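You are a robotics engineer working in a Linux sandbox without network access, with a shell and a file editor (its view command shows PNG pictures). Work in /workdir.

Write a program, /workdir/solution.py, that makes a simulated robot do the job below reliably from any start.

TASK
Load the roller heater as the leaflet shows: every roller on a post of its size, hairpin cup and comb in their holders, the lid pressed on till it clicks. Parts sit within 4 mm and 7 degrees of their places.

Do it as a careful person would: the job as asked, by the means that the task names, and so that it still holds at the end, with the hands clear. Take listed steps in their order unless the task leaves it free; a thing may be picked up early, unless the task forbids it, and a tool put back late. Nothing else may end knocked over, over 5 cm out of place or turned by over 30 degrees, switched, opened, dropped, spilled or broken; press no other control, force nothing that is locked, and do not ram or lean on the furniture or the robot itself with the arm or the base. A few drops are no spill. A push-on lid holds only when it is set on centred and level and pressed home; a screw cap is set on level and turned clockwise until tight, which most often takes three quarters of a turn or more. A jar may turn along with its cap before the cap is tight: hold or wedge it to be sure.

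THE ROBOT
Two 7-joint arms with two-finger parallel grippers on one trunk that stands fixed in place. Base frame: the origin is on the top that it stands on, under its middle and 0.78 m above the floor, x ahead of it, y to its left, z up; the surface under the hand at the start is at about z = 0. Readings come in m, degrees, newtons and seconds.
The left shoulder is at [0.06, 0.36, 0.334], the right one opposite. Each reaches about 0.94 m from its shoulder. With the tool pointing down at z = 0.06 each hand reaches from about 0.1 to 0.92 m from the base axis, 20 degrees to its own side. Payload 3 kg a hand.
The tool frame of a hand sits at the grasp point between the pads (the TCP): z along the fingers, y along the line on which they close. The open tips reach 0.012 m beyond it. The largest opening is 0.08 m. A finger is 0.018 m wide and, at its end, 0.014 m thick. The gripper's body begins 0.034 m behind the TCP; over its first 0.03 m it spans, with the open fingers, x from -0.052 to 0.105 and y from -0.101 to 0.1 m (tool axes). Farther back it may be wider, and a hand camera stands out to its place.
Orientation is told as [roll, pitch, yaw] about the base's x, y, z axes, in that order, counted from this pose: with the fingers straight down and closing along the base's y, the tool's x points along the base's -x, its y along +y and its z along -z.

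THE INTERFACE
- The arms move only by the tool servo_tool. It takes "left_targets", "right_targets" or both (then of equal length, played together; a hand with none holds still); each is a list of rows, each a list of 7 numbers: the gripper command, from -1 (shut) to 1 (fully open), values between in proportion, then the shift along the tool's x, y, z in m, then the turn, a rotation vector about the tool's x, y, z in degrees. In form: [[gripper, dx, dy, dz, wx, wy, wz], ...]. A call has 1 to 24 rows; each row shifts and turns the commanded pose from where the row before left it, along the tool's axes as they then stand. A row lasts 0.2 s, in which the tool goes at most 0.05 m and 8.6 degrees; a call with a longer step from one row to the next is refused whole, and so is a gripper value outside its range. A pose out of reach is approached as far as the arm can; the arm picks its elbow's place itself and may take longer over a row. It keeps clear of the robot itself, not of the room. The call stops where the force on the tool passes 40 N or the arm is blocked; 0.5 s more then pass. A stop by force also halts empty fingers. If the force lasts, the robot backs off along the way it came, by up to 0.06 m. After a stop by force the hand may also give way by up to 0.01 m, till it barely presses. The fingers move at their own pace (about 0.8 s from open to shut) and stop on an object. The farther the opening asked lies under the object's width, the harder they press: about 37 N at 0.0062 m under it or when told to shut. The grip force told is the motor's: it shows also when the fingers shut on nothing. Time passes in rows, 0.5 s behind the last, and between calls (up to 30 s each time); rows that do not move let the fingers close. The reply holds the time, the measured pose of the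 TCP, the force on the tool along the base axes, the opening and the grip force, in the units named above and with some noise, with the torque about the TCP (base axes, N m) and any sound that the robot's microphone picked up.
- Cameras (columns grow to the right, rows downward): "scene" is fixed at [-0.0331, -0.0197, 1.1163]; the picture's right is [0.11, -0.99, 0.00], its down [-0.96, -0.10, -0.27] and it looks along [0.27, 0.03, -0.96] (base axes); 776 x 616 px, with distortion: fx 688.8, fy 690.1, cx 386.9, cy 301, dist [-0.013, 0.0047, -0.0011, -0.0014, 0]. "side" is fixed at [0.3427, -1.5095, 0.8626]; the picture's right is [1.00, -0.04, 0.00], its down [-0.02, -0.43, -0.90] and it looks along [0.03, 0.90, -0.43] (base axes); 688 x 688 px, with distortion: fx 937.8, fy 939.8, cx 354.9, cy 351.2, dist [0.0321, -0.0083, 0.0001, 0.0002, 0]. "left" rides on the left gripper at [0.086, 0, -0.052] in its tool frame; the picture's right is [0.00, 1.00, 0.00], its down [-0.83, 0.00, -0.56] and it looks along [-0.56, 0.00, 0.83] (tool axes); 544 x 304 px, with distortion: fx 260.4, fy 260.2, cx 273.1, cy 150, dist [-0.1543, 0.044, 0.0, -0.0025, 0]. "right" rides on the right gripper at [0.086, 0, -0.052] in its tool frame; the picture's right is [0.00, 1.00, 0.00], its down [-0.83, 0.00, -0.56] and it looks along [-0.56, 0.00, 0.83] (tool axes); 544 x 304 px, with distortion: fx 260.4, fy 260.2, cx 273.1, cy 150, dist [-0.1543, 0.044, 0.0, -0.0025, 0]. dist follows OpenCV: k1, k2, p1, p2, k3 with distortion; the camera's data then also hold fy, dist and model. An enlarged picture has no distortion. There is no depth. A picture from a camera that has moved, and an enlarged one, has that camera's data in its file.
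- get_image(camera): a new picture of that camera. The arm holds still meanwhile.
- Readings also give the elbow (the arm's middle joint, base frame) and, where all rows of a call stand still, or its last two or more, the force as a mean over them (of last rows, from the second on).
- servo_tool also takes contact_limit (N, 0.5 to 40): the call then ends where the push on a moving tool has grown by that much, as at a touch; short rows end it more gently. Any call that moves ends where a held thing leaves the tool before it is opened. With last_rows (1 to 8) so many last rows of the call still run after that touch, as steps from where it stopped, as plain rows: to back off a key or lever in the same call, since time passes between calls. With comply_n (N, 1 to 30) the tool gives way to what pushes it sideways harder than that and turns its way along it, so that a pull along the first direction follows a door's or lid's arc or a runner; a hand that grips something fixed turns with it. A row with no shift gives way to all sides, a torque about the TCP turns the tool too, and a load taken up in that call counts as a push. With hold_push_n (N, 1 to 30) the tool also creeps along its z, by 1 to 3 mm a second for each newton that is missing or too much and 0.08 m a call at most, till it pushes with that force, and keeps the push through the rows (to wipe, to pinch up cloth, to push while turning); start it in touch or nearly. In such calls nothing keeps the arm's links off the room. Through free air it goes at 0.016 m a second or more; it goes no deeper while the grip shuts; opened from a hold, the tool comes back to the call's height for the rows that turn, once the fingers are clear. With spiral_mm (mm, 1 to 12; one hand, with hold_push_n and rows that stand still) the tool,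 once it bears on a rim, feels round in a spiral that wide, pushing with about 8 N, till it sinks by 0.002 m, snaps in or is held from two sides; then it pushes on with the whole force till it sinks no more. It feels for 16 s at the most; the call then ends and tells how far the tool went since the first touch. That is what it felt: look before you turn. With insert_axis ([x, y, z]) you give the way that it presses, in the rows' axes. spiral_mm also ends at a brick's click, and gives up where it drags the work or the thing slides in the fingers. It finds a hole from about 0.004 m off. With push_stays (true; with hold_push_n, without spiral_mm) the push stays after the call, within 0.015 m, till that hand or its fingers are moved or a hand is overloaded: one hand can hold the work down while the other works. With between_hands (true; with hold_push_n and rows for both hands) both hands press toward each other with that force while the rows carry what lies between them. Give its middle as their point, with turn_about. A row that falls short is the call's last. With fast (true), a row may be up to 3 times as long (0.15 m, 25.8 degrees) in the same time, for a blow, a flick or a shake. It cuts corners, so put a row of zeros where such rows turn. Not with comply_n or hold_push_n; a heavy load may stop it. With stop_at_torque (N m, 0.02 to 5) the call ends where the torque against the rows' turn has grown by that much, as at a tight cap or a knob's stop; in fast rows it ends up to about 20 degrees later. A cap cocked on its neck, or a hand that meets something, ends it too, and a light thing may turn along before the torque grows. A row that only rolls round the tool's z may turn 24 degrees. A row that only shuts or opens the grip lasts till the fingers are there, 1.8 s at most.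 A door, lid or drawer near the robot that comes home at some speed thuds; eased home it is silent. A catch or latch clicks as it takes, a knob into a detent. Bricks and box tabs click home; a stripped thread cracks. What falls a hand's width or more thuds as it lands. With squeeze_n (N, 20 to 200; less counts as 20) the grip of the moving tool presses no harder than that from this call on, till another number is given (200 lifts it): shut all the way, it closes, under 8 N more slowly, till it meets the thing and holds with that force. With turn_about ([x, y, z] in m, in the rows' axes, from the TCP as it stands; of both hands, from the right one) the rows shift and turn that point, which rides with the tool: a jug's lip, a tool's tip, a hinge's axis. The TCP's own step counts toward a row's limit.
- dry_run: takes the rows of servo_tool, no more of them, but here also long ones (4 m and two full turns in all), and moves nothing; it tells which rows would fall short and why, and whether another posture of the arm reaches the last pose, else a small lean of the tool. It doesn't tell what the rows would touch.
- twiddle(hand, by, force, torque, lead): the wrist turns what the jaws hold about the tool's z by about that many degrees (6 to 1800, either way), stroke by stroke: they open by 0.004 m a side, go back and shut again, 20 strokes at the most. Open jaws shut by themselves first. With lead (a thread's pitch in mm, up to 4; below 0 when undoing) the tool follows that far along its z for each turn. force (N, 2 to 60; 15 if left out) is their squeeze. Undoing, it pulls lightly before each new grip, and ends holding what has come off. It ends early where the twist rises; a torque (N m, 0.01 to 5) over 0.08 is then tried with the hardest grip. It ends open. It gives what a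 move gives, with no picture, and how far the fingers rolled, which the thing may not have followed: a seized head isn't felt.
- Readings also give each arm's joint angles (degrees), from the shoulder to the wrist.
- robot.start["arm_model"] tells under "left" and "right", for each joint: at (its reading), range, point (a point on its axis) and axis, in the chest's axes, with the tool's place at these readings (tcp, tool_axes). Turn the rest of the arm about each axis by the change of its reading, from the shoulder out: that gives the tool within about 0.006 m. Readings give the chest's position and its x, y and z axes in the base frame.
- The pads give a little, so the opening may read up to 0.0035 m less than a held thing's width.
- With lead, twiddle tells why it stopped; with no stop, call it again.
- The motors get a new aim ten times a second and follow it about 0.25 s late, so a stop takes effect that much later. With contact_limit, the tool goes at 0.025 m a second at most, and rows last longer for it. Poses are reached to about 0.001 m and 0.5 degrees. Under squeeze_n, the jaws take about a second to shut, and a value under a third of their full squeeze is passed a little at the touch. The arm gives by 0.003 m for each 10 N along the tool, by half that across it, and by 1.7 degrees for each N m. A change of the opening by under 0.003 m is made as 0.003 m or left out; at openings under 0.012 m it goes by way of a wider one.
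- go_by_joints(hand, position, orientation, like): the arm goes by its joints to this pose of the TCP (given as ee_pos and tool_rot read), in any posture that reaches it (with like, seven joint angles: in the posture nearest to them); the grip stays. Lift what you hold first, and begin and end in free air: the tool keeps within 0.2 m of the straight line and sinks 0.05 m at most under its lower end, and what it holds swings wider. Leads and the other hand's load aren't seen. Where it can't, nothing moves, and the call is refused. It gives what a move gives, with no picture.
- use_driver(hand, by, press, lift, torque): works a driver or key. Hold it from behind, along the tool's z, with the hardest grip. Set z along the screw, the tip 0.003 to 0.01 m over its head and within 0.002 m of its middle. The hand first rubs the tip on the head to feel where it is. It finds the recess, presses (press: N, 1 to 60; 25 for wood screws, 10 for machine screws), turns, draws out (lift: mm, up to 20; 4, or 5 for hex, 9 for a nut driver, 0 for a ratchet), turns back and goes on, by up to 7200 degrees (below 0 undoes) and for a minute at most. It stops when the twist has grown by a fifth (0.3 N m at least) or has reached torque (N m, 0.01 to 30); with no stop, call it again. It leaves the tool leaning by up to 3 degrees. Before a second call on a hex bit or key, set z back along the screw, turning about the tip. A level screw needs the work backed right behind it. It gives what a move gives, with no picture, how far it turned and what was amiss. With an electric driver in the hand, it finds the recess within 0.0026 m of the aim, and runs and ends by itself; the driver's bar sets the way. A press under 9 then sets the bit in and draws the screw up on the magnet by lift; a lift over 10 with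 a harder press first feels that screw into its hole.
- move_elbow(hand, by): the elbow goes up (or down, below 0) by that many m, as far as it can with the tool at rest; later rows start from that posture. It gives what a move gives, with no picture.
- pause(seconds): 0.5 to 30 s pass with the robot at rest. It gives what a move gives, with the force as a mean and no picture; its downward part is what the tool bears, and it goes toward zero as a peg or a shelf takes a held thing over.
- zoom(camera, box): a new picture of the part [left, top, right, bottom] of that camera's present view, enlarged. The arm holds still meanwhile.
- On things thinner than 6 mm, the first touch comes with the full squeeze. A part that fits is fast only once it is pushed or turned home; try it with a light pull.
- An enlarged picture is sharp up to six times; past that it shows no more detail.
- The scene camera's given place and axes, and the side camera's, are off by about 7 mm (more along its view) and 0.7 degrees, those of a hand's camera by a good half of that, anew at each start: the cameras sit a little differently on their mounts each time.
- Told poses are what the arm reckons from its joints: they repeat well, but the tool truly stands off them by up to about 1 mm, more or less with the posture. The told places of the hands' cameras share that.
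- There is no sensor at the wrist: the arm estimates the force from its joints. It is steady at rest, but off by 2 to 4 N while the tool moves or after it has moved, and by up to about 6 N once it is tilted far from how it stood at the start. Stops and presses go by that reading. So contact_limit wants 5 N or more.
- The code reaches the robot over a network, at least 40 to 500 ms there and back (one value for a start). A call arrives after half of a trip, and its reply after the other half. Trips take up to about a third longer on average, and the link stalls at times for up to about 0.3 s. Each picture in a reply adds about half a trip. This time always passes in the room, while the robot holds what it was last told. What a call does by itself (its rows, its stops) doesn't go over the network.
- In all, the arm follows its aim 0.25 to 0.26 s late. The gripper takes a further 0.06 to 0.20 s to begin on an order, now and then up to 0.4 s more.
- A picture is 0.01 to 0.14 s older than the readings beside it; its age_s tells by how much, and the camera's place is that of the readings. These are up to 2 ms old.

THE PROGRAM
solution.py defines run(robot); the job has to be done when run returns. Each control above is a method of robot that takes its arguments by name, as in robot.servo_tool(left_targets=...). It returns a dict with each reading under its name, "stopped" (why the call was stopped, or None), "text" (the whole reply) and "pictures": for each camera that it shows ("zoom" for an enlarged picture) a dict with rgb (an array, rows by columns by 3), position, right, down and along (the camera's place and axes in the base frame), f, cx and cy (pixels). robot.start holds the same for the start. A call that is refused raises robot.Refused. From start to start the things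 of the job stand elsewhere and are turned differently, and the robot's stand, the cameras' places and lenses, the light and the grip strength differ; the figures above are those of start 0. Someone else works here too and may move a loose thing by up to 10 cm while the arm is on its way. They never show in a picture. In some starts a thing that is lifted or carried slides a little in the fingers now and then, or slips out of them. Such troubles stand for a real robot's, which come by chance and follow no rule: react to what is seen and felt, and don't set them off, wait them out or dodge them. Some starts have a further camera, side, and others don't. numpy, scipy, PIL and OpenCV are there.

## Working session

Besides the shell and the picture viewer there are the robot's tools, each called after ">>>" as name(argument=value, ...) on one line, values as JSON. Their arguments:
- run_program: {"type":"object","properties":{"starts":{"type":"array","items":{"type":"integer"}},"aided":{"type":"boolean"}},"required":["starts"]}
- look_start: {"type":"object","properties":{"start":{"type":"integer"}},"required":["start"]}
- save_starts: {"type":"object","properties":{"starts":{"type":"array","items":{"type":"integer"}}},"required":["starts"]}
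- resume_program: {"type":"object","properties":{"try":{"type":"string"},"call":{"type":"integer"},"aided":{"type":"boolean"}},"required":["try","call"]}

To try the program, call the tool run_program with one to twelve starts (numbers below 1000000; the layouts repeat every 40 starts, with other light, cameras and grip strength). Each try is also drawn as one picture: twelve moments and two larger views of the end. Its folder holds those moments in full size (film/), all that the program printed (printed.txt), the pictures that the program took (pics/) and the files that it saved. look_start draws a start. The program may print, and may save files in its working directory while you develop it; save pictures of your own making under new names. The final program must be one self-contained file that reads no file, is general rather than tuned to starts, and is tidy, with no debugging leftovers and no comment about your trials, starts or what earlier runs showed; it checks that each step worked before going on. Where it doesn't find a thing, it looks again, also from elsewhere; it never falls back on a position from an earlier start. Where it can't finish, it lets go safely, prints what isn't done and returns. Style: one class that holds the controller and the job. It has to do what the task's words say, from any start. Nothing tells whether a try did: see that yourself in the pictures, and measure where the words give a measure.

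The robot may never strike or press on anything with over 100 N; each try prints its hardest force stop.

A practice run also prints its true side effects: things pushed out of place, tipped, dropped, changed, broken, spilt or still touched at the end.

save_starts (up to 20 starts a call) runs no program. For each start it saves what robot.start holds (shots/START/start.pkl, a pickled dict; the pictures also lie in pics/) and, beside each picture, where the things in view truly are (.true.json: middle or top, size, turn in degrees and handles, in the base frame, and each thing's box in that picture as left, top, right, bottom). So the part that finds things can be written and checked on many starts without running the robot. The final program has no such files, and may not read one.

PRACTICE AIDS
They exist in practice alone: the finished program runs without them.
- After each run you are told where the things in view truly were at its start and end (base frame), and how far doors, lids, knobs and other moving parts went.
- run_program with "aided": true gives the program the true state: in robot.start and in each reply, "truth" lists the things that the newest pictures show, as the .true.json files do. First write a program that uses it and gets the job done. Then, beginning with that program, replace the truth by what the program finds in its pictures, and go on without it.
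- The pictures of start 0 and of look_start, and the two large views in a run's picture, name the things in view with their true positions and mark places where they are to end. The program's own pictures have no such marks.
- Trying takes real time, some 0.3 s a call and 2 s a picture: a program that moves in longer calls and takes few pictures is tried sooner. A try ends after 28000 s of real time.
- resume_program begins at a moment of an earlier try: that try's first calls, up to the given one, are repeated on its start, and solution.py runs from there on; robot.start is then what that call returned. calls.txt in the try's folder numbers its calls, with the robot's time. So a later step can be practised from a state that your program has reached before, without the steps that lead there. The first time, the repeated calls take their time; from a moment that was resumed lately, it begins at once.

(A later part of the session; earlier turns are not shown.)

View /workdir/tmp/m0.png

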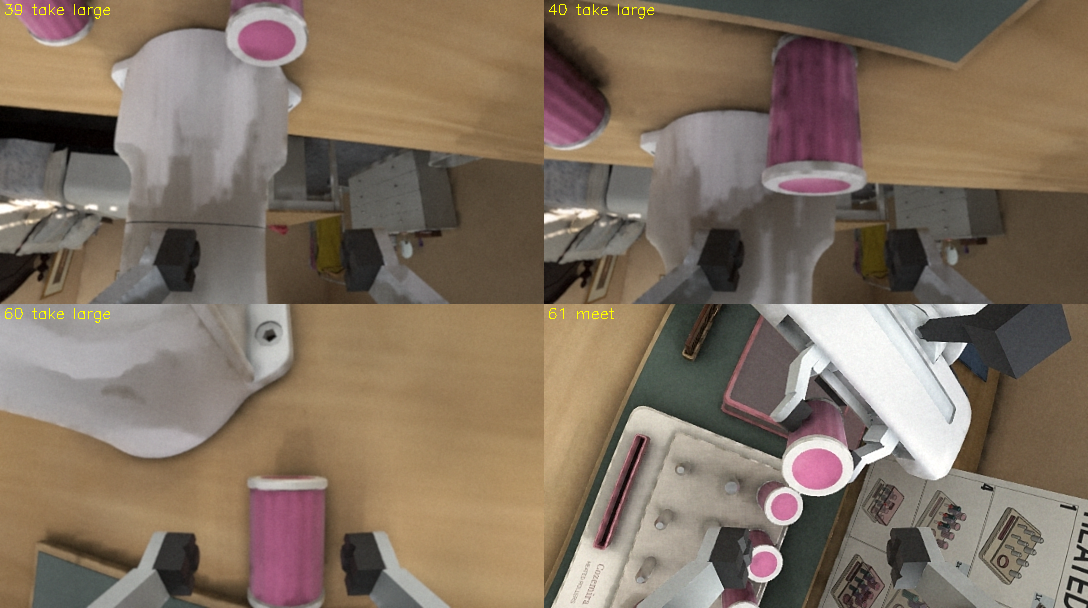

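```bash
cd /workdir && wc -l src/*.py && cat src/a_head.py src/b_vision.py
```

```text
  390 src/a_head.py
  208 src/b_vision.py
  289 src/c_motion.py
  164 src/d_plan.py
  305 src/e_sight.py
  195 src/f_job.py
 1551 total
"""Load the roller heater: rollers on their posts, cup and comb in their holders, lid pressed on."""
from contextlib import suppress
from itertools import product
from types import SimpleNamespace

import cv2
import numpy as np
from numpy.linalg import inv, norm
from scipy.ndimage import gaussian_filter1d, uniform_filter
from scipy.sparse.csgraph import dijkstra
from scipy.spatial.distance import cdist
from scipy.spatial.transform import Rotation

HANDS = ("right", "left")
OTHER = {"right": "left", "left": "right"}
X, Y, Z = np.eye(3)
DOWN = np.diag([-1.0, 1.0, -1.0, 1.0])
PARKS = np.radians([[heading, -25, 0, 115, 0, 90, -35] for heading in (-35, -80, -125, 0)])
PARK = PARKS[0]
READY = np.radians([20, -15, 0, 140, 0, 50, -10])
LENS, GAZE = np.array([0.086, 0, -0.052]), np.array([-0.5, 0, 0.866])
NATURAL = np.radians([[-60, -50, -55, 0, -90, -180, -180], [110, 70, 55, 180, 90, 180, 180]])
EFFORT = np.array([0.3, 0.3, 0.7, 0.1, 0.9, 0.2, 0.3])
MAST = np.array([(0, 0, 0.03, 0.055), (0.055, 0, 0.1, 0.03), (0, 0, 0.1, 0.035)]
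                + [(0.03 - 0.3 * z, 0, z, 0.03) for z in np.arange(0.14, 0.7, 0.04)])

# Sizes in m. A thing's frame sits in the middle of its body, with z toward its top.
HALF = {
    "large": np.array([0.020, 0.020, 0.031]),
    "medium": np.array([0.016, 0.016, 0.031]),
    "small": np.array([0.0125, 0.0125, 0.031]),
    "cup": np.array([0.0225, 0.0225, 0.023]),
    "comb": np.array([0.0025, 0.060, 0.020]),
    "lid": np.array([0.083, 0.131, 0.0425]),
}
ROLLERS = ("large", "medium", "small")
FLAT = ("comb", "lid")
SQUEEZE = {"cup": 25}
RELEASE = {"cup": (0, 0.005), "comb": (0, 0.003, 0.006), "lid": (0,)}
ENTRY = {"cup": 0.012, "comb": 0.014, "lid": 0.075}
# Turns about a lying roller's axis and heights over that axis at which it may be taken.
ROLLS = ((0, 0.001), (0, 0.006), (12, 0.003), (-12, 0.003), (24, 0.004), (-24, 0.004))
HANDLE = np.array([0.007, 0.030, 0.010])
CARRY_HEIGHT = 0.128
TIME_LIMIT = 2000
PASSING_COST, DETOUR_COST, EASY = 3, 6, 7.5
MAT, MAT_TOP, MAT_RIM = np.array([0.161, 0.440]), 0.009, 0.002

# The heater's frame sits in the middle of its foot, with x toward the large posts.
BASE = np.array([0.110, 0.140, 0.034])
DECK_AT, DECK = np.array([0.022, 0.0]), np.array([0.0785, 0.1265, 0.041])
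POST_TOP, RING_TOP, SLOT_TOP = 0.085, 0.053, 0.048
POST_RADIUS = {"large": 0.012, "medium": 0.009, "small": 0.0063}
SEATS = {
    "large": [(0.072, y, 0.041) for y in (0.093, 0.031, -0.031, -0.093)],
    "medium": [(0.018, y, 0.041) for y in (0.093, 0.036, -0.021)],
    "small": [(-0.033, y, 0.041) for y in (0.093, 0.036, -0.021)],
    "cup": [(-0.008, -0.086, 0.041)],
    "comb": [(-0.086, 0.045, 0.034)],
    "lid": [(0.022, 0.0, 0.034)],
}


class Setback(Exception):
    """A step did not go as planned; the job looks again and starts that step anew."""


# ---------------------------------------------------------------- geometry

def turn(axis, angle):
    """Rotation matrices about a unit axis, for one angle or an array of them."""
    k = np.cross(np.eye(3), axis)
    angle = np.asarray(angle, float)[..., None, None]
    return np.eye(3) + np.sin(angle) * k + (1 - np.cos(angle)) * (k @ k)


def apply(rot, vec):
    return (rot @ vec[..., None])[..., 0]


def back(rot):
    return rot.swapaxes(-1, -2)


def dot(a, b):
    return (a * b).sum(-1)


def unit(vec):
    return vec / (norm(vec, axis=-1, keepdims=True) + 1e-12)


def pose(place, rot=np.eye(3)):
    out = np.eye(4)
    out[:3, :3], out[:3, 3] = rot, place
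    return out


def spun(degrees, axis=Z):
    return pose(np.zeros(3), turn(axis, np.radians(degrees)))


def moved(frame, shift):
    return pose(shift) @ frame


def place_points(frame, points):
    return np.asarray(points) @ back(frame[..., :3, :3]) + frame[..., None, :3, 3]


def rotvec(rot):
    return Rotation.from_matrix(rot).as_rotvec()


def apart(a, b):
    """Distance in m and angle in degrees between two frames."""
    return norm(a[:3, 3] - b[:3, 3]), np.degrees(norm(rotvec(a[:3, :3].T @ b[:3, :3])))


def between(a, b, part):
    rot = a[:3, :3] @ Rotation.from_rotvec(part * rotvec(a[:3, :3].T @ b[:3, :3])).as_matrix()
    return pose(a[:3, 3] + part * (b[:3, 3] - a[:3, 3]), rot)


def along_axis(place, axis):
    """A frame with z along the axis and y level."""
    side = unit(np.cross(Z, axis)) if abs(axis[2]) < 0.999 else Y
    side = unit(side - axis * (side @ axis))
    return pose(place, np.column_stack([np.cross(side, axis), side, axis]))


def gap(centres, radii, solids):
    """Least distance from each set of spheres to the solids (frame, half sizes, whether round)."""
    least = np.full(centres.shape[:-2], 1.0)
    for frame, half, is_round in solids:
        d = np.abs((centres - frame[:3, 3]) @ frame[:3, :3])
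        if is_round:
            d[..., 0], d[..., 1] = np.hypot(d[..., 0], d[..., 1]), -1.0
        d -= half
        out = np.maximum(d, 0)
        least = np.minimum(least, (np.sqrt(dot(out, out)) + np.minimum(d.max(-1), 0) - radii).min(-1))
    return least


def tightness(room):
    """The cost of passing things so closely."""
    return 250 * np.maximum(0, 0.012 - room) + 700 * np.maximum(0, 0.005 - room)


def sphere_gap(centres, radii, others, other_radii):
    d = cdist(centres.reshape(-1, 3), others) - other_radii
    return (d.min(1).reshape(centres.shape[:-1]) - radii).min(-1)


def hand_spheres(opening):
    """The gripper with its camera and fingers as spheres (x, y, z, radius) in the tool's frame."""
    body = [(x, y, -0.045, 0.010) for x in (-0.01, 0.01) for y in np.linspace(-0.091, 0.091, 14)]
    body += [(0, y, -0.076, 0.028) for y in np.linspace(-0.074, 0.074, 8)]
    body += [(-0.041, y, z, 0.012) for y in (-0.008, 0.008) for z in (-0.057, -0.073)]
    body += [(0.087, 0, -0.053, 0.019), (0.065, 0, -0.07, 0.01), (0.045, 0, -0.082, 0.01)]
    body += [(x, side * y, z, radius) for x in (-0.017, 0.017) for side in (-1, 1)
             for y, z, radius in ((0.04, -0.125, 0.024), (0.072, -0.12, 0.017))]
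    finger = ((0.007, 0.006), (0.008, -0.002), (0.012, -0.010), (0.018, -0.019), (0.021, -0.028))
    body += [(x, side * (opening / 2 + y), z, 0.0065) for x in (-0.004, 0.004) for side in (-1, 1) for y, z in finger]
    return np.array(body)


def thing_spheres(kind):
    half = HALF[kind]
    radius = min(half.min(), 0.02)
    steps = [np.linspace(radius - h, h - radius, int(np.ceil((h - radius) / max(radius, 0.005))) + 1) for h in half]
    return np.array([(*at, radius) for at in product(*steps)])


def placed_spheres(kind, frame):
    balls = thing_spheres(kind)
    return np.column_stack([place_points(frame, balls[:, :3]), balls[:, 3]])


def thing_solids(kind, frame):
    solids = [(frame, HALF[kind], kind not in FLAT)]
    if kind == "lid":
        solids.append((frame @ pose(Z * (HALF[kind][2] + HANDLE[2])), HANDLE, False))
    return solids


def settled(kind, grip):
    """A thing's frame in the tool's once the jaws have squared and centred it."""
    flat = kind in FLAT
    axis = grip[:3, 0] if flat else grip[:3, 2]
    wanted = np.sign(axis[1]) * Y if flat or abs(axis[1]) > 0.7 else unit(axis * [1, 0, 1])
    return pose(grip[:3, 3] * [1, 0, 1], Rotation.align_vectors([wanted], [axis])[0].as_matrix() @ grip[:3, :3])


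def block(frame, at, half_x, half_y, top, is_round=False):
    """A solid that rises from the frame's plane."""
    return frame @ pose([at[0], at[1], top / 2]), np.array([half_x, half_y, top / 2]), is_round


def heater_solids(frame):
    solids = [block(frame, (0, 0), *BASE), block(frame, DECK_AT, *DECK),
              block(frame, SEATS["cup"][0], 0.028, 0.028, RING_TOP, True),
              block(frame, SEATS["comb"][0], 0.007, 0.064, SLOT_TOP)]
    return solids + [block(frame, seat, radius, radius, POST_TOP, True)
                     for kind, radius in POST_RADIUS.items() for seat in SEATS[kind]]


# ---------------------------------------------------------------- grasps, as tool poses in a thing's frame

def span(kind, grasp):
    """The width of a thing between the fingers."""
    if kind == "lid":
        return 2 * HANDLE[0]
    return 2 * HALF[kind][2 if abs(grasp[2, 1]) > 0.7 else 0]


def top_grasps(kind):
    """Grasps at a thing's top, each with its cost."""
    top, leans = HALF[kind][2], range(-60, 61, 12)
    if kind == "lid":
        return [(pose((top + 0.0145) * Z) @ spun(spin) @ DOWN, 0) for spin in (90, 270)]
    if kind == "comb":
        return [(pose(-top * Z) @ spun(roll, Y) @ pose([0, offset, 2 * top - 0.003]) @ spun(spin) @ DOWN @ spun(lean, Y),
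                 30 * abs(offset) + abs(roll) / 5 + abs(lean) / 20)
                for offset, roll, spin, lean in product(np.linspace(-0.052, 0.052, 7), (0, 8, -8), (90, 270), leans)]
    return [(pose((top - 0.011) * Z) @ spun(spin) @ DOWN @ spun(lean, Y), abs(lean) / 15)
            for spin, lean in product(range(0, 360, 15), leans)]


def from_above(kind, frame, rise=0.001):
    """The tool straight over the middle of a lying roller, closing across it."""
    up = unit(frame[2, :3] * [1, 1, 0])
    return pose(max(rise, 0.0165 - HALF[kind][0]) * up, np.column_stack([Z, np.cross(-up, Z), -up]))


def grasps_on(kind, frame):
    """Grasps from above on a thing as it stands or lies."""
    if frame[2, 2] > 0.7:
        return top_grasps(kind)
    if frame[2, 2] < -0.7:
        return [(spun(180, X) @ grasp, cost) for grasp, cost in top_grasps(kind)]
    return [(pose(offset * Z) @ spun(roll) @ from_above(kind, frame, rise) @ spun(lean, Y) @ spun(flip),
             abs(lean) / 40 + abs(roll) / 12 + 200 * rise)
            for offset, (roll, rise), flip, lean in product((-0.019, -0.012, 0, 0.019), ROLLS, (0, 180), range(-45, 46, 9))]


def lengthwise_grasps(kind, frame):
    """Grasps across the end faces of a lying roller, good only for setting it down elsewhere."""
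    if abs(frame[2, 2]) > 0.7:
        return []
    return [(from_above(kind, frame, rise) @ spun(spin) @ spun(lean, Y), DETOUR_COST + 2 + abs(lean) / 40 + 100 * rise)
            for rise, spin, lean in product((0.001, 0.007), (90, 270), range(-45, 46, 9))]


def viewpoint(target, distance, spin, lean):
    """A tool pose from which the hand's camera looks at the target."""
    return pose(target) @ spun(spin) @ DOWN @ spun(lean, Y) @ pose(-LENS - distance * GAZE)


def takeovers(kind, grasp):
    """Top grasps for a second hand that stay clear of the first one's grasp, each with its cost."""
    if kind in ("cup", "lid") or abs(grasp[2, 1]) > 0.7:
        return []
    top, first, second = HALF[kind][2], hand_spheres(span(kind, grasp)), hand_spheres(2 * HALF[kind][0] + 0.016)
    places = [pose([0, y, top - 0.003]) for y in (0, 0.02, -0.02)] if kind == "comb" else [pose((top - 0.009) * Z)]
    spins = (90, 270) if kind == "comb" else range(0, 360, 30)
    tops, leans = zip(*[(place @ spun(spin) @ DOWN @ spun(lean, Y), lean)
                        for place, spin, lean in product(places, spins, (0, 12, -12))])
    room = sphere_gap(place_points(np.array(tops), second[:, :3]), second[:, 3],
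                      place_points(grasp, first[:, :3]), first[:, 3])
    return [(top, 300 * max(0, 0.016 - free) + abs(lean) / 10) for top, lean, free in zip(tops, leans, room) if free > 0.005]


# ---------------------------------------------------------------- the arms

def make_arm(start, hand):
    """Joint axes of an arm in the base frame, and spheres that cover its links."""
    model, chest, origin = start["arm_model"][hand], np.array(start["chest axes"]), np.array(start["chest position"])
    arm = SimpleNamespace(q0=np.radians(model["at"]), limits=np.radians(model["range"]),
                          points=np.array(model["point"]) @ chest + origin, axes=unit(np.array(model["axis"]) @ chest))
    arm.tool = pose(np.array(model["tcp"]) @ chest + origin,
                    Rotation.from_matrix((np.array(model["tool_axes"]) @ chest).T).as_matrix())
    shoulder, _, upper, elbow, wrist, _, flange = arm.points
    # The arms are mirror images; these three axes are made to point toward the other arm.
    a2, a4, a6 = arm.axes[1::2] * -np.sign(shoulder[1])
    ahead = arm.tool[:3, 2]
    fore = arm.axes[4] * np.sign(arm.axes[4] @ (wrist - elbow))
    flange = flange + ahead * (ahead @ (wrist - flange))
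    foot = shoulder * [1, 1, 0]
    rods = [(0, foot + 0.04 * Z - 0.085 * X, foot + 0.04 * Z - 0.01 * X, 0.085), (0, foot + 0.1 * Z, shoulder, 0.06),
            (1, shoulder - 0.16 * Z, shoulder - 0.075 * a2, 0.055),
            (2, shoulder - 0.07 * a2, shoulder + 0.07 * a2, 0.06), (2, shoulder, upper, 0.06),
            (3, elbow - 0.06 * a4, elbow + 0.06 * a4, 0.06), (4, wrist - 0.384 * fore, wrist - 0.22 * fore, 0.06),
            (5, wrist - 0.2 * fore + 0.04 * a6, wrist - 0.08 * fore + 0.085 * a6, 0.042),
            (5, wrist + 0.08 * a6, wrist, 0.05), (6, wrist, flange, 0.048),
            (6, flange - 0.04 * ahead, flange + 0.08 * ahead, 0.045)]
    balls = [(link, a + t * (b - a), radius) for link, a, b, radius in rods
             for t in np.linspace(0, 1, int(np.ceil(norm(b - a) / 0.045)) + 1)]
    arm.link, arm.centres, arm.radii = (np.array(column) for column in zip(*balls))
    return arm


def link_frames(arm, q):
    frames = [np.broadcast_to(np.eye(4), q.shape[:-1] + (4, 4))]
    for i in range(7):
        step = frames[0].copy()
        step[..., :3, :3] = turn(arm.axes[i], q[..., i] - arm.q0[i])
        step[..., :3, 3] = arm.points[i] - step[..., :3, :3] @ arm.points[i]
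        frames.append(frames[-1] @ step)
    return np.stack(frames, -3)


def tool_pose(arm, q):
    return link_frames(arm, q)[..., 7, :, :] @ arm.tool


def follow(arm, q, goal):
    """The postures passed when the tool goes straight to the goal with the least joint motion."""
    begin = tool_pose(arm, q)
    distance, angle = apart(begin, goal)
    path = [q]
    for part in np.linspace(0, 1, int(max(distance / 0.02, angle / 6)) + 2)[1:]:
        aim = between(begin, goal, part)
        for _ in range(3):
            frames = link_frames(arm, q)
            now = frames[7] @ arm.tool
            axes = apply(frames[:7, :3, :3], arm.axes)
            levers = now[:3, 3] - apply(frames[:7, :3, :3], arm.points) - frames[:7, :3, 3]
            jacobian = np.hstack([np.cross(axes, levers), axes]).T
            error = np.r_[aim[:3, 3] - now[:3, 3], rotvec(aim[:3, :3] @ now[:3, :3].T)]
            q = q + jacobian.T @ np.linalg.solve(jacobian @ jacobian.T + 1e-5 * np.eye(6), error)
        if limit_room(arm, q) < 0.03 or np.abs(q - path[-1]).max() > 0.2:
            return None
        path.append(q)


def limit_room(arm, q):
    return np.minimum(q - arm.limits[:, 0], arm.limits[:, 1] - q).min(-1)


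def effort(arm, q):
    """How awkward postures are."""
    return np.abs(q - READY) @ EFFORT + 4 * np.maximum(0, 0.25 - limit_room(arm, q))


def swing(axis, a, b):
    """The angle about the axis that takes a toward b."""
    a, b = (v - axis * dot(v, axis)[..., None] for v in (a, b))
    return np.arctan2(dot(axis, np.cross(a, b)), dot(a, b))


def two_swings(outer, inner, a, b, sign):
    """The angles about two crossing axes that take a to b; not a number where there are none."""
    k, normal = outer @ inner, np.cross(outer, inner)
    alpha = (k * dot(inner, a) - dot(outer, b)) / (k * k - 1)
    beta = (k * dot(outer, b) - dot(inner, a)) / (k * k - 1)
    rest = (dot(a, a) - alpha ** 2 - beta ** 2 - 2 * alpha * beta * k) / (normal @ normal)
    gamma = sign * np.sqrt(np.where(rest >= 0, rest, np.nan))
    middle = alpha[..., None] * outer + beta[..., None] * inner + gamma[..., None] * normal
    return swing(outer, middle, b), swing(inner, a, middle)


def postures(arm, goal):
    """The natural postures that put the tool at the goal, sampled along the last joint."""
    shoulder, _, _, elbow, wrist, _, flange = arm.points
    d7 = np.linspace(arm.limits[6, 0] + 0.12, arm.limits[6, 1] - 0.12, 64) - arm.q0[6]
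    rot, undo = goal[:3, :3] @ arm.tool[:3, :3].T, turn(arm.axes[6], -d7)
    wrist_rot = rot @ undo
    reach = shoulder - goal[:3, 3] - (undo @ (wrist - flange) + flange - arm.tool[:3, 3]) @ rot.T
    fore, upper = wrist - elbow, shoulder - elbow
    cosine = (fore @ fore + upper @ upper - dot(reach, reach)) / (2 * norm(fore) * norm(upper))
    bend = swing(arm.axes[3], fore, upper)
    d4 = bend - np.sign(bend) * np.arccos(np.where(np.abs(cosine) <= 1, cosine, np.nan))
    elbow_rot = turn(arm.axes[3], d4)
    found = []
    for wrist_sign, shoulder_sign in product((1, -1), repeat=2):
        d5, d6 = two_swings(arm.axes[4], arm.axes[5], apply(back(wrist_rot), reach), back(elbow_rot) @ upper - fore,
                            wrist_sign)
        whole = wrist_rot @ back(elbow_rot @ turn(arm.axes[4], d5) @ turn(arm.axes[5], d6))
        d1, d2 = two_swings(arm.axes[0], arm.axes[1], np.tile(arm.axes[2], (len(d7), 1)), whole @ arm.axes[2],
                            shoulder_sign)
        rest = back(turn(arm.axes[0], d1) @ turn(arm.axes[1], d2)) @ whole
        found.append(np.column_stack([d1, d2, swing(arm.axes[2], arm.axes[1], rest @ arm.axes[1]), d4, d5, d6, d7]))
    middle = arm.limits.mean(1)
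    q = (np.vstack(found) + arm.q0 - middle + np.pi) % (2 * np.pi) - np.pi + middle
    q = q[np.isfinite(q).all(1)]
    return q[(limit_room(arm, q) > 0.05) & ((q > NATURAL[0]) & (q < NATURAL[1])).all(1)]


# ---------------------------------------------------------------- what things look like

# Each colour has a mix of red, green and blue in which it stands out, a range of hues and a least saturation.
COLOURS = {
    "pink": ((0.5, -1, 0.5), (25, 50), 0.33),
    "purple": ((0.3, -1, 0.7), (54, 92), 0.33),
    "teal": ((-1, 0.6, 0.4), (160, 192), 0.45),
    "rose": ((0.75, -1, 0.25), (0, 36), 0.2),
    "trim": ((0.5, -0.9, 0.15), (0, 36), 0.2),
    "red": ((1, -0.7, -0.3), (-25, 25), 0.3),
    "brown": ((1, -0.7, -0.3), (-46, -5), 0.22),
    "green": ((-1, 0.6, 0.4), (130, 230), 0.05),
    "white": ((0.15, 0.15, 0.15), (-90, 270), 0.0),
}
MOUNT_SPREAD = np.repeat([[0.004, 0.008], [0.008, 0.013]], 3, axis=1)
# How far a thing may differ from where it is expected, along and about the three axes (m and radians).
LEVEL = np.array([0.02, 0.02, 1e-4, 1e-4, 1e-4, 0.1])
ON_GROUND = np.array([0.01, 0.01, 0.001, 1e-4, 1e-4, 0.1])
ROLLED = np.array([0.01, 0.01, 0.003, 0.05, 0.05, 0.2])
IN_FINGERS = np.array([0.004, 5e-4, 0.004, 0.005, 0.1, 0.005])
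FOUND, SEEN = 0.6, 0.4
HEATER, PAD = SimpleNamespace(kind="heater"), SimpleNamespace(kind="mat")
# Distance, spin and lean of the views of the heater that fit a hand camera's mount.
SIDES = ((0.32, 0, 0), (0.24, 70, -15), (0.3, 180, 15), (0.22, -70, 15), (0.26, 180, -20))
SOLID, BAND, FACE = (0, 0, 0), (0.35, 2, 2), (2, 2, 0.25)


def prism(colour, at, half, corner, low, high, limits=SOLID, hole=False, footless=False):
    """An upright piece with rounded corners.

    Its side, bottom and top show the colour when they face the eye by more than their limits."""
    half = np.broadcast_to(half, 2)
    count = 4 * int(np.clip(corner / 0.002, 1, 6))
    angles = (np.arange(count) + 0.5) * 2 * np.pi / count
    normals = np.column_stack([np.cos(angles), np.sin(angles)])
    rim = np.sign(normals) * (half - corner) + corner * normals
    for normal in np.array([[1, 0], [0, 1], [-1, 0], [0, -1]]):
        length = np.abs(normal[::-1]) @ half - corner
        steps = np.linspace(-length, length, int(np.ceil(np.sqrt(length / 0.0005))) + 2)[1:-1]
        rim = np.vstack([rim, normal * half + steps[:, None] * normal[::-1]])
        normals = np.vstack([normals, np.tile(normal, (len(steps), 1))])
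    rim, normals = (np.pad(flat, ((0, 0), (0, 1))) for flat in (rim + at[:2], -normals if hole else normals))
    return SimpleNamespace(colour=colour, middle=np.array([*at[:2], high]), rim=rim, normals=normals, low=low, high=high,
                           limits=limits, footless=footless, tall=high - low > 0.03)


def roller_look(colour, disc, barrel):
    return [prism(colour, (0, 0), disc, disc, 0.0313, 0.0313, FACE),
            prism(colour, (0, 0), barrel, barrel, -0.025, 0.0255, BAND)]


LOOKS = {
    "large": roller_look("pink", 0.0137, 0.0188),
    "medium": roller_look("purple", 0.0109, 0.0148),
    "small": roller_look("teal", 0.0083, 0.0112),
    "cup": [prism("rose", (0, 0), 0.0224, 0.0224, -0.021, 0.0228)],
    "comb": [prism("brown", (0, 0), (0.0023, 0.0597), 0.001, -0.005, 0.019, footless=True)],
    "lid": [prism("rose", (0, 0), (0.007, 0.0305), 0.005, 0.038, 0.057),
            prism("rose", (0, 0), (0.0825, 0.131), 0.008, -0.0415, 0.0355)],
    "heater": [prism("red", (-0.086, -0.107), 0.0059, 0.0059, 0.0344, 0.0344, FACE),
               prism("white", (0, 0), BASE[:2], 0.015, 0.008, 0.0315),
               prism("trim", SEATS["comb"][0], (0.0063, 0.064), 0.001, 0.0345, SLOT_TOP),
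               prism("trim", SEATS["cup"][0], 0.0273, 0.0273, 0.0415, RING_TOP),
               prism("trim", SEATS["cup"][0], 0.0242, 0.0242, 0.0415, 0.0517, hole=True)],
    "mat": [prism("green", (0, 0), MAT - 0.004, 0.001, 0, 0, FACE)],
}


def contour(kind, frames, eye):
    """Where the colours of a thing end as seen from the eye: points, outward directions, which of them show, pieces."""
    eye = apply(back(frames[..., :3, :3]), eye - frames[..., :3, 3])[..., None, :]
    edges = []
    for index, piece in enumerate(LOOKS[kind]):
        for height, cap, limit in ((piece.low, -Z, piece.limits[1]), (piece.high, Z, piece.limits[2]))[piece.footless:]:
            points = piece.rim + height * Z
            sight = unit(eye - points)
            side = dot(sight, piece.normals) > piece.limits[0]
            edges.append((points, np.cross(Z, piece.normals), np.where(side[..., None], cap, piece.normals),
                          side != (sight @ cap > limit), index))
        if piece.tall:
            ray, inward = (piece.rim - eye) * [1, 1, 0], piece.middle - eye
            bearing = np.cross(inward, ray)[..., 2] / (dot(inward, ray) + 1e-12)
            ends = np.repeat(np.stack([bearing.argmin(-1), bearing.argmax(-1)], -1), 5, -1)
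            points = piece.rim[ends] + np.tile(np.linspace(piece.low, piece.high, 7)[1:-1], 2)[:, None] * Z
            beside = (dot(ray, piece.normals) < 0).any(-1, keepdims=True) & (np.abs(unit(eye - points)[..., 2]) < 0.92)
            edges.append((points, Z, piece.rim[ends] - piece.middle * [1, 1, 0], beside, index))
    points, tangents, outward = (np.concatenate([np.broadcast_to(edge[k], edge[3].shape + (3,)) for edge in edges], -2)
                                 for k in range(3))
    across = unit(np.cross(tangents, eye - points))
    across *= np.sign(dot(across, outward))[..., None]
    return (place_points(frames, points), across @ back(frames[..., :3, :3]), np.concatenate([e[3] for e in edges], -1),
            np.concatenate([np.full(edge[3].shape[-1], edge[4]) for edge in edges]))


def mixes(kind):
    return np.array([COLOURS[piece.colour][0] for piece in LOOKS[kind]])


def has_colour(rgb, colour):
    _, (first, last), least = COLOURS[colour]
    red, green, blue = np.moveaxis(np.log(rgb + 6), -1, 0)
    hue = np.degrees(np.arctan2(blue - green, red - green))
    return ((hue - first) % 360 <= last - first) & (np.hypot(red - green, blue - green) >= least)


def tint(rgb, colour):
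    return rgb @ COLOURS[colour][0] / (rgb.mean(-1) + 15)


def pixels(view, points):
    """Where points lie in a picture."""
    local = (points - view.frame[:3, 3]) @ view.frame[:3, :3]
    x, y = (local[..., k] / np.maximum(local[..., 2], 1e-3) for k in (0, 1))
    k1, k2, p1, p2, k3 = view.dist
    r2 = np.minimum(x * x + y * y, 3)
    gain = 1 + r2 * (k1 + r2 * (k2 + r2 * k3))
    x, y = np.clip(x, -3, 3), np.clip(y, -3, 3)
    bent = [x * gain + 2 * p1 * x * y + p2 * (r2 + 2 * x * x), y * gain + p1 * (r2 + 2 * y * y) + 2 * p2 * x * y]
    return np.stack(bent, -1) * view.focus + view.centre


def colours_at(view, points):
    """The picture's colours at points, and whether these lie inside it."""
    spots = pixels(view, points).astype(np.float32)
    rgb = cv2.remap(view.rgb, spots.reshape(len(spots), -1, 2), None, cv2.INTER_LINEAR, borderMode=cv2.BORDER_REPLICATE)
    inside = ((spots > 1) & (spots < np.array(view.rgb.shape[1::-1]) - 2)).all(-1)
    return rgb.reshape(points.shape) / view.white, inside


def hidden(eye, points, balls):
    """Which points lie behind one of the spheres."""
    rays, centres = points - eye, balls[:, :3] - eye
    depth = unit(rays) @ centres.T
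    return ((dot(centres, centres) - depth ** 2 < balls[:, 3] ** 2) & (depth > balls[:, 3] + 0.01)
            & (depth < norm(rays, axis=1)[:, None])).any(1)


def edge_marks(view, kind, frames, offset):
    """For each contour point of a thing at these frames: how well the picture bears it out, and the colour within."""
    points, across, shown, pieces = contour(kind, frames, view.frame[:3, 3])
    offset = np.maximum(offset, 1.2 * norm(points - view.frame[:3, 3], axis=-1, keepdims=True) / view.focus[0])
    (inner, inside), (outer, _) = (colours_at(view, points + sign * offset * across) for sign in (-1, 1))
    contrast = dot(inner - outer, mixes(kind)[pieces]) / ((inner + outer).mean(-1) / 2 + 15)
    return SimpleNamespace(points=points, shown=shown, inside=inside, pieces=pieces, inner=inner,
                           marks=np.clip(contrast / 0.08 - 0.5, 0, 1))


def edge_matches(view, kind, frame, reach, balls):
    """Contour points of a thing, each with the plane through the eye in which the picture shows that edge."""
    eye, step = view.frame[:3, 3], 0.00035
    points, across, shown, pieces = contour(kind, frame, eye)
    offsets = step * np.arange(-int(reach / step) - 6, int(reach / step) + 7)
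    rgb, inside = colours_at(view, points[:, None] + offsets[:, None] * across[:, None])
    blur = max(2.0, 0.7 * norm(frame[:3, 3] - eye) / view.focus[0] / step)
    drop = -2.5 * blur * gaussian_filter1d(dot(rgb, mixes(kind)[pieces][:, None]), blur, order=1, mode="nearest")
    contrast = drop / (gaussian_filter1d(rgb.mean(-1), 2 * blur, mode="nearest") + 15)
    peaks = (drop > np.roll(drop, 1, 1)) & (drop >= np.roll(drop, -1, 1)) & (np.abs(offsets) <= reach) & inside
    merit = peaks * (contrast > 0.06) * np.minimum(contrast, 0.3) * (1 - 0.6 * np.abs(offsets) / reach)
    good = np.flatnonzero(shown & (merit.max(1) > 0) & ~hidden(eye, points, balls))
    k = merit[good].argmax(1)
    before, at, after = (drop[good, k + i] for i in (-1, 0, 1))
    found = offsets[k] + step * (after - before) / (2 * (2 * at - before - after))
    ray = unit(points[good] + found[:, None] * across[good] - eye)
    return points[good], unit(across[good] - ray * dot(ray, across[good])[:, None]), pieces[good]


def rests(kind):
    """The ways in which a thing may stand or lie: frames over a spot on the ground, and the height of its colour there."""
    first = LOOKS[kind][0].middle
    if kind == "heater":
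        return [([spun(angle) @ pose(first * [-1, -1, 0]) for angle in range(0, 360, 3)], first[2])]
    radius, _, height = HALF[kind]
    ways = [([spun(angle) @ pose(height * Z) for angle in (range(0, 180, 3) if kind in FLAT else [0])], height + first[2])]
    if kind in ROLLERS:
        ways.append(([spun(angle) @ pose(radius * Z) @ spun(90, Y) for angle in range(0, 180, 10)], 2 * radius))
    return ways


def likely_frames(view, kind, ground, count):
    """The frames over a grid of ground spots at which a picture most likely shows a thing of this kind."""
    piece, found = LOOKS[kind][0], []
    window = int(np.clip(np.ptp(piece.rim[:, 0]) / 0.003, 1, 15)) | 1
    for frames, height in rests(kind):
        rgb, inside = colours_at(view, ground + height * Z)
        mask = (has_colour(rgb, piece.colour) & inside).astype(float)
        near, far = uniform_filter(mask, window), uniform_filter(mask, 3 * window + 4)
        seeds = ground[near > 0.35][np.argsort((far - near)[near > 0.35])[:min(1500, 24000 // len(frames))]]
        if not len(seeds):
            continue
        scores = []
        for frame in frames:
            placed = np.tile(frame, (len(seeds), 1, 1))
            placed[:, :3, 3] += seeds
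            edge = edge_marks(view, kind, placed, 0.005 if kind in ("lid", "heater") else 0.0025)
            scores.append((edge.marks * edge.shown * edge.inside).sum(1) / np.maximum(edge.shown.sum(1), 1))
        best, turns = np.max(scores, 0), np.argmax(scores, 0)
        for _ in range(count):
            i = best.argmax()
            if best[i] > 0.25:
                found.append(moved(frames[turns[i]], seeds[i]))
                best[norm(seeds - seeds[i], axis=1) < 0.012] = 0
    return found


def nudge(change):
    return pose(change[:3], Rotation.from_rotvec(change[3:]).as_matrix())
```

```bash
cd /workdir && cat src/c_motion.py
```

```text
class RollerLoader:
    """Finds the heater and its parts, plans clear arm motions and loads the parts one by one."""

    def __init__(self, robot):
        self.robot = robot
        self.state = dict(robot.start)
        self.arms = {hand: make_arm(robot.start, hand) for hand in HANDS}
        self.feet = [block(np.eye(4), arm.points[0], 0.077, 0.077, 0.12, True) for arm in self.arms.values()]
        self.feet.append(block(np.eye(4), (0, 0), 0.055, 0.055, 0.12, True))
        self.opening = {hand: 0.08 for hand in HANDS}
        self.aim = {hand: self.tool(hand) for hand in HANDS}
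        self.load = {hand: None for hand in HANDS}
        self.mounts = {camera: np.eye(4) for camera in ("scene", *HANDS)}
        self.whites = {camera: np.ones(3) for camera in self.mounts}
        self.heater = None
        self.mat = None
        self.things = []
        self.prepared = False
        self.written_off = 0
        self.setbacks = 0
        self.attempt = None
        self.failures = []
        self.clicked = False
        self.random = np.random.default_rng(0)

    # ------------------------------------------------------------ readings and plain moves

    def joints(self, hand):
        return np.radians(self.state[hand + "_joint angles"])

    def tool(self, hand):
        rot = Rotation.from_euler("xyz", self.state[hand + "_tool_rot"], degrees=True).as_matrix()
        return pose(self.state[hand + "_ee_pos"], rot) @ DOWN

    def width(self, hand):
        return self.state[hand + "_gripper_width"]

    def call(self, control, **arguments):
        try:
            reply = getattr(self.robot, control)(**arguments)
        except self.robot.Refused as refusal:
            raise Setback(f"{control} was refused: {refusal}") from None
        self.state.update(reply)
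        self.clicked |= any("heard" in line and ("snap" in line or "click" in line)
                            for line in reply["text"].splitlines())
        return reply

    def rows(self, hand, goal, step):
        """Rows that take the tool straight to the goal."""
        grip = float(np.clip(self.opening[hand] / 0.04 - 1, -1, 1))
        distance, angle = apart(self.aim[hand], goal)
        aims = [between(self.aim[hand], goal, part) for part in np.linspace(0, 1, int(max(distance / step, angle / 6)) + 2)]
        changes = [inv(a) @ b for a, b in zip(aims, aims[1:])]
        return [[grip, *change[:3, 3].tolist(), *np.degrees(rotvec(change[:3, :3])).tolist()] for change in changes]

    def servo(self, hand, goal, step=0.025, **options):
        """Moves the tool straight to the goal; tells why it stopped, or None."""
        rows, stopped = self.rows(hand, goal, step), None
        while rows and not stopped:
            stopped = self.call("servo_tool", **{hand + "_targets": rows[:24]}, **options)["stopped"]
            rows = rows[24:]
        arrived = not stopped and apart(self.tool(hand), goal)[0] < 0.004
        self.aim[hand] = goal if arrived else self.tool(hand)
        self.check_load(hand)
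        return stopped

    def move(self, hand, goal, step=0.025, **options):
        """A straight move that has to arrive."""
        stopped = self.servo(hand, goal, step, **options)
        distance, angle = apart(self.tool(hand), goal)
        if stopped or distance > 0.004 or angle > 2.5:
            raise Setback(f"the {hand} hand ended {distance * 1000:.0f} mm from its goal ({stopped})")

    def grip(self, hand, opening, **options):
        if abs(opening - self.opening[hand]) > 1e-4:
            self.opening[hand] = opening
            self.servo(hand, self.aim[hand], **options)

    def reachable(self, hand, goal):
        return "fall short" not in self.call("dry_run", **{hand + "_targets": self.rows(hand, goal, 0.04)})["text"]

    # ------------------------------------------------------------ clearance

    def height_at(self, spots):
        """The height of the table, the mat or the heater under the spots."""
        heights = np.zeros(spots.shape[:-1])
        for frame, half, _ in [(self.mat, np.r_[MAT, 0], False), *heater_solids(self.heater)[:2]]:
            over = (np.abs((spots - frame[:3, 3]) @ frame[:3, :2]) < half[:2]).all(-1)
            heights = np.where(over, frame[2, 3] + half[2], heights)
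        return heights

    def surroundings(self):
        """The leaflet that leans back behind the mat, and the iron and the open case beside it."""
        sheet = self.mat @ pose([0.185, 0, -MAT_TOP]) @ spun(15, Y) @ pose([0.05, 0, 0.13])
        return [(sheet, np.array([0.05, 0.5, 0.145]), False), block(self.mat, (0.11, -0.6), 0.15, 0.135, 0.08),
                block(self.mat, (0.13, -0.6), 0.13, 0.1, 0.155), block(self.mat, (0.1, -0.8), 0.25, 0.18, 0.2),
                block(self.mat, (0.3, -0.9), 0.1, 0.28, 0.46), block(self.mat, (0.65, 0), 0.2, 2.0, 1.5)]

    def solids(self, without=()):
        """Everything that stands in the room, but for the given things and what the hands hold."""
        if self.heater is None:
            return [block(np.eye(4), (1.15, 0), 1.0, 2.0, 0.3)]
        beside = any(self.height_at(thing.frame[:3, 3]) == 0 for thing in without)
        without = [*without, *(load.thing for load in self.load.values() if load)]
        solids = heater_solids(self.heater)
        for thing in self.things:
            if not any(thing is other for other in without):
                solids += thing_solids(thing.kind, thing.frame)
        # What a thing is taken from is sunk a little, so that the fingers may come close to it.
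        solids += [(pose([0, 0, -1.008]), np.array([3.0, 3.0, 1.0]), False),
                   (moved(self.mat, ((MAT_RIM if beside else -0.008) - 0.05) * Z), np.r_[MAT, 0.05], False)]
        return solids + self.surroundings()

    def body(self, hand, q, opening, load=None):
        """Spheres over the arm, the hand and its load: centres, radii and the links they ride on."""
        arm = self.arms[hand]
        frames = link_frames(arm, q)
        balls = hand_spheres(opening)
        riders = np.full(len(balls), 7)
        if load:
            extra = placed_spheres(load.thing.kind, load.grip)
            balls = np.vstack([balls, extra])
            riders = np.r_[riders, np.full(len(extra), 8)]
        links = frames[..., arm.link, :, :]
        centres = np.concatenate([apply(links[..., :3, :3], arm.centres) + links[..., :3, 3],
                                  place_points(frames[..., 7, :, :] @ arm.tool, balls[:, :3])], -2)
        return centres, np.r_[arm.radii, balls[:, 3]], np.r_[arm.link, riders]

    def guarded(self, centres, radii):
        """Below zero where the robot would refuse to bring a hand so near to its own feet."""
        room = gap(centres, radii, self.feet) - 0.031
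        return np.where(room > 0, 1.0, room)

    def clearance(self, hand, q, solids, load=None, opening=None, mates=None, bare=False):
        """For each posture of the other arm and each of this one, the least gap to the room and to the robot.

        With bare, the hand's own gap to the room is left to the caller."""
        other = OTHER[hand]
        centres, radii, link = self.body(hand, q, self.opening[hand] if opening is None else opening, load)
        outer, end, upper = link >= 3, link >= 6, (link == 1) | (link == 2)
        exposed = outer & (link < 7) if bare else outer
        own = norm(centres[:, end, None] - centres[:, None, upper], axis=-1) - radii[end, None] - radii[upper]
        least = np.min([gap(centres[:, exposed], radii[exposed], solids), own.min((1, 2)) - 0.01,
                        self.guarded(centres[:, link == 7], radii[link == 7]),
                        sphere_gap(centres[:, outer], radii[outer], MAST[:, :3], MAST[:, 3] + 0.01),
                        sphere_gap(centres[:, end], radii[end], centres[0, link == 0], radii[link == 0] + 0.005)], 0)
        gaps = []
        for mate in [self.joints(other)] if mates is None else mates:
            others, sizes, links = self.body(other, mate, 0.04)
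            sizes = sizes + np.select([links == 0, links < 7], [0.01, 0.025], -0.005)
            gaps.append(np.minimum(least, sphere_gap(centres[:, outer], radii[outer], others, sizes)))
        return np.array(gaps)

    def hand_gap(self, tools, opening, solids):
        balls = hand_spheres(opening)
        centres, radii = place_points(tools, balls[:, :3]), balls[:, 3]
        return np.min([gap(centres, radii, solids), sphere_gap(centres, radii, MAST[:, :3], MAST[:, 3]),
                       self.guarded(centres, radii)], 0)

    def approach(self, hand, goal, above, solids, mates, limit=np.inf):
        """The best posture from which the tool goes straight from above to the goal, with one for the other arm."""
        arm, best = self.arms[hand], None
        q = postures(arm, goal) if limit > 0.5 else np.empty((0, 7))
        q = q[effort(arm, q) < limit]
        if not len(q):
            return None
        q = q[np.argsort(effort(arm, q))[:30]]
        strain, room = effort(arm, q), self.clearance(hand, q, solids, None, 0.04, mates, True).max(0)
        cost = strain + 50 * np.maximum(0, 0.03 - room)
        for i in [i for i in np.argsort(cost) if room[i] > 0][:9:2]:
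            path = follow(arm, q[i], above) if cost[i] < limit else None
            if path is None:
                continue
            rooms = self.clearance(hand, path, solids, None, 0.04, mates, True).min(1)
            costs = strain[i] + 50 * np.maximum(0, 0.03 - rooms) + 0.3 * (np.arange(len(mates)) > 0)
            k = np.where(rooms > 0, costs, np.inf).argmin()
            if rooms[k] > 0 and costs[k] < limit:
                best = SimpleNamespace(hand=hand, goal=goal, above=above, q=path[-1], low=q[i], mate=mates[k],
                                       cost=costs[k], room=rooms[k])
                limit = best.cost - 0.3
        return best

    # ------------------------------------------------------------ moves through free air

    def route(self, hand, goal, margin):
        """Postures by which the arm gets to the goal posture and keeps a margin to everything, or None."""
        arm, load, solids = self.arms[hand], self.load[hand], self.solids()
        ends = np.array([self.joints(hand), goal])
        slack = self.clearance(hand, ends, solids, load)[0] - 0.002
        if slack[1] < -0.008:
            return None
        level = load and load.thing.kind in ("cup", "lid")
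        play = min(0.02, limit_room(arm, ends[0]) - 0.01)

        def clear(q):
            need = np.minimum(margin, (slack + 2 * margin * cdist(q, ends)).min(1))
            free = (self.clearance(hand, q, solids, load)[0] >= need) & (limit_room(arm, q) > play)
            return free & ((tool_pose(arm, q) @ load.grip)[:, 2, 2] > np.cos(np.radians(20))) if level else free

        def passable(a, b):
            return clear(np.linspace(a, b, int(np.abs(b - a).max() / 0.04) + 2)).all()

        if passable(*ends):
            return [goal]
        stops = [READY]
        for q, shift in product([*ends, ends.mean(0)], (0.04, 0.08, 0.14)):
            tool = tool_pose(arm, q)
            paths = (follow(arm, q, aim) for aim in (moved(tool, shift * Z), tool @ pose(-shift * Z)))
            stops += [path[-1] for path in paths if path is not None]
        mixes = self.random.dirichlet(np.full(len(stops), 0.15), 150) @ np.array(stops)
        stops = np.vstack([stops, mixes + self.random.normal(0, 1, (150, 7)) * np.linspace(0, 0.5, 150)[:, None]])
        stops = np.vstack([ends, stops[clear(stops)]])
        lengths, checked = cdist(stops, stops) + 0.4, set()
        for _ in range(600):
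            before = dijkstra(lengths, indices=1, return_predecessors=True)[1]
            path = [0]
            while before[path[-1]] >= 0:
                path.append(before[path[-1]])
            if len(path) == 1:
                break
            for a, b in sorted(set(zip(path, path[1:])) - checked, key=min):
                if not passable(stops[a], stops[b]):
                    lengths[a, b] = lengths[b, a] = np.inf
                    break
                checked.add((a, b))
            else:
                return list(stops[path[1:]])
        return None

    def swing_to(self, hand, end):
        """Goes straight by the joints to a posture; tells whether the robot took that on."""
        trace = tool_pose(self.arms[hand], np.linspace(self.joints(hand), end, 15))
        aim, trace = trace[-1], trace[:, :3, 3]
        bulge = norm(trace - np.linspace(trace[0], trace[-1], 15), axis=1).max()
        if bulge > 0.17 or trace[:, 2].min() < min(trace[0, 2], trace[-1, 2]) - 0.04:
            return False
        angles = Rotation.from_matrix((aim @ DOWN)[:3, :3]).as_euler("xyz", degrees=True)
        try:
            stopped = self.call("go_by_joints", hand=hand, position=aim[:3, 3].tolist(), orientation=angles.tolist(),
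                                like=np.degrees(end).tolist())["stopped"]
        except Setback:
            return False
        arrived = not stopped and apart(self.tool(hand), aim)[0] < 0.01
        self.aim[hand] = aim if arrived else self.tool(hand)
        self.check_load(hand)
        if not arrived:
            raise Setback(f"the {hand} arm was stopped on its way ({stopped})")
        return True

    def leg(self, hand, begin, end):
        """One leg of a route. If the robot declines it, it is halved, and once it is short, steered by the tool."""
        if self.swing_to(hand, end):
            return
        if np.abs(end - begin).max() > 0.25:
            self.leg(hand, begin, (begin + end) / 2)
            self.leg(hand, (begin + end) / 2, end)
        else:
            self.move(hand, tool_pose(self.arms[hand], end))

    def travel(self, hand, goal):
        if np.abs(goal - self.joints(hand)).max() <= 0.03:
            return
        stops = self.route(hand, goal, 0.02) or self.route(hand, goal, 0.006)
        if not stops:
            raise Setback(f"no clear way for the {hand} arm")
        for stop in stops:
            self.leg(hand, self.joints(hand), stop)

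    def arrange(self, hand, goal, mate):
        """Brings the other arm to the posture mate and then this one to its goal."""
        other = OTHER[hand]
        if np.abs(mate - self.joints(other)).max() > 0.03:
            beside = norm((self.tool(hand)[:3, 3] - self.arms[other].points[0])[:2]) < 0.3
            if beside or self.clearance(other, np.linspace(self.joints(other), mate, 20), []).min() < 0.01:
                self.travel(hand, READY)
            self.travel(other, mate)
        self.travel(hand, goal)

    def begin(self, plan):
        """Takes the arms to where a plan starts."""
        self.attempt = plan
        self.arrange(plan.hand, plan.q, plan.mate)

    def check_load(self, hand):
        load = self.load[hand]
        if load and self.width(hand) < load.width - max(0.0025, 0.3 * load.width):
            self.load[hand] = None
            raise Setback(f"the {load.thing.kind} part slipped out of the {hand} hand")
```

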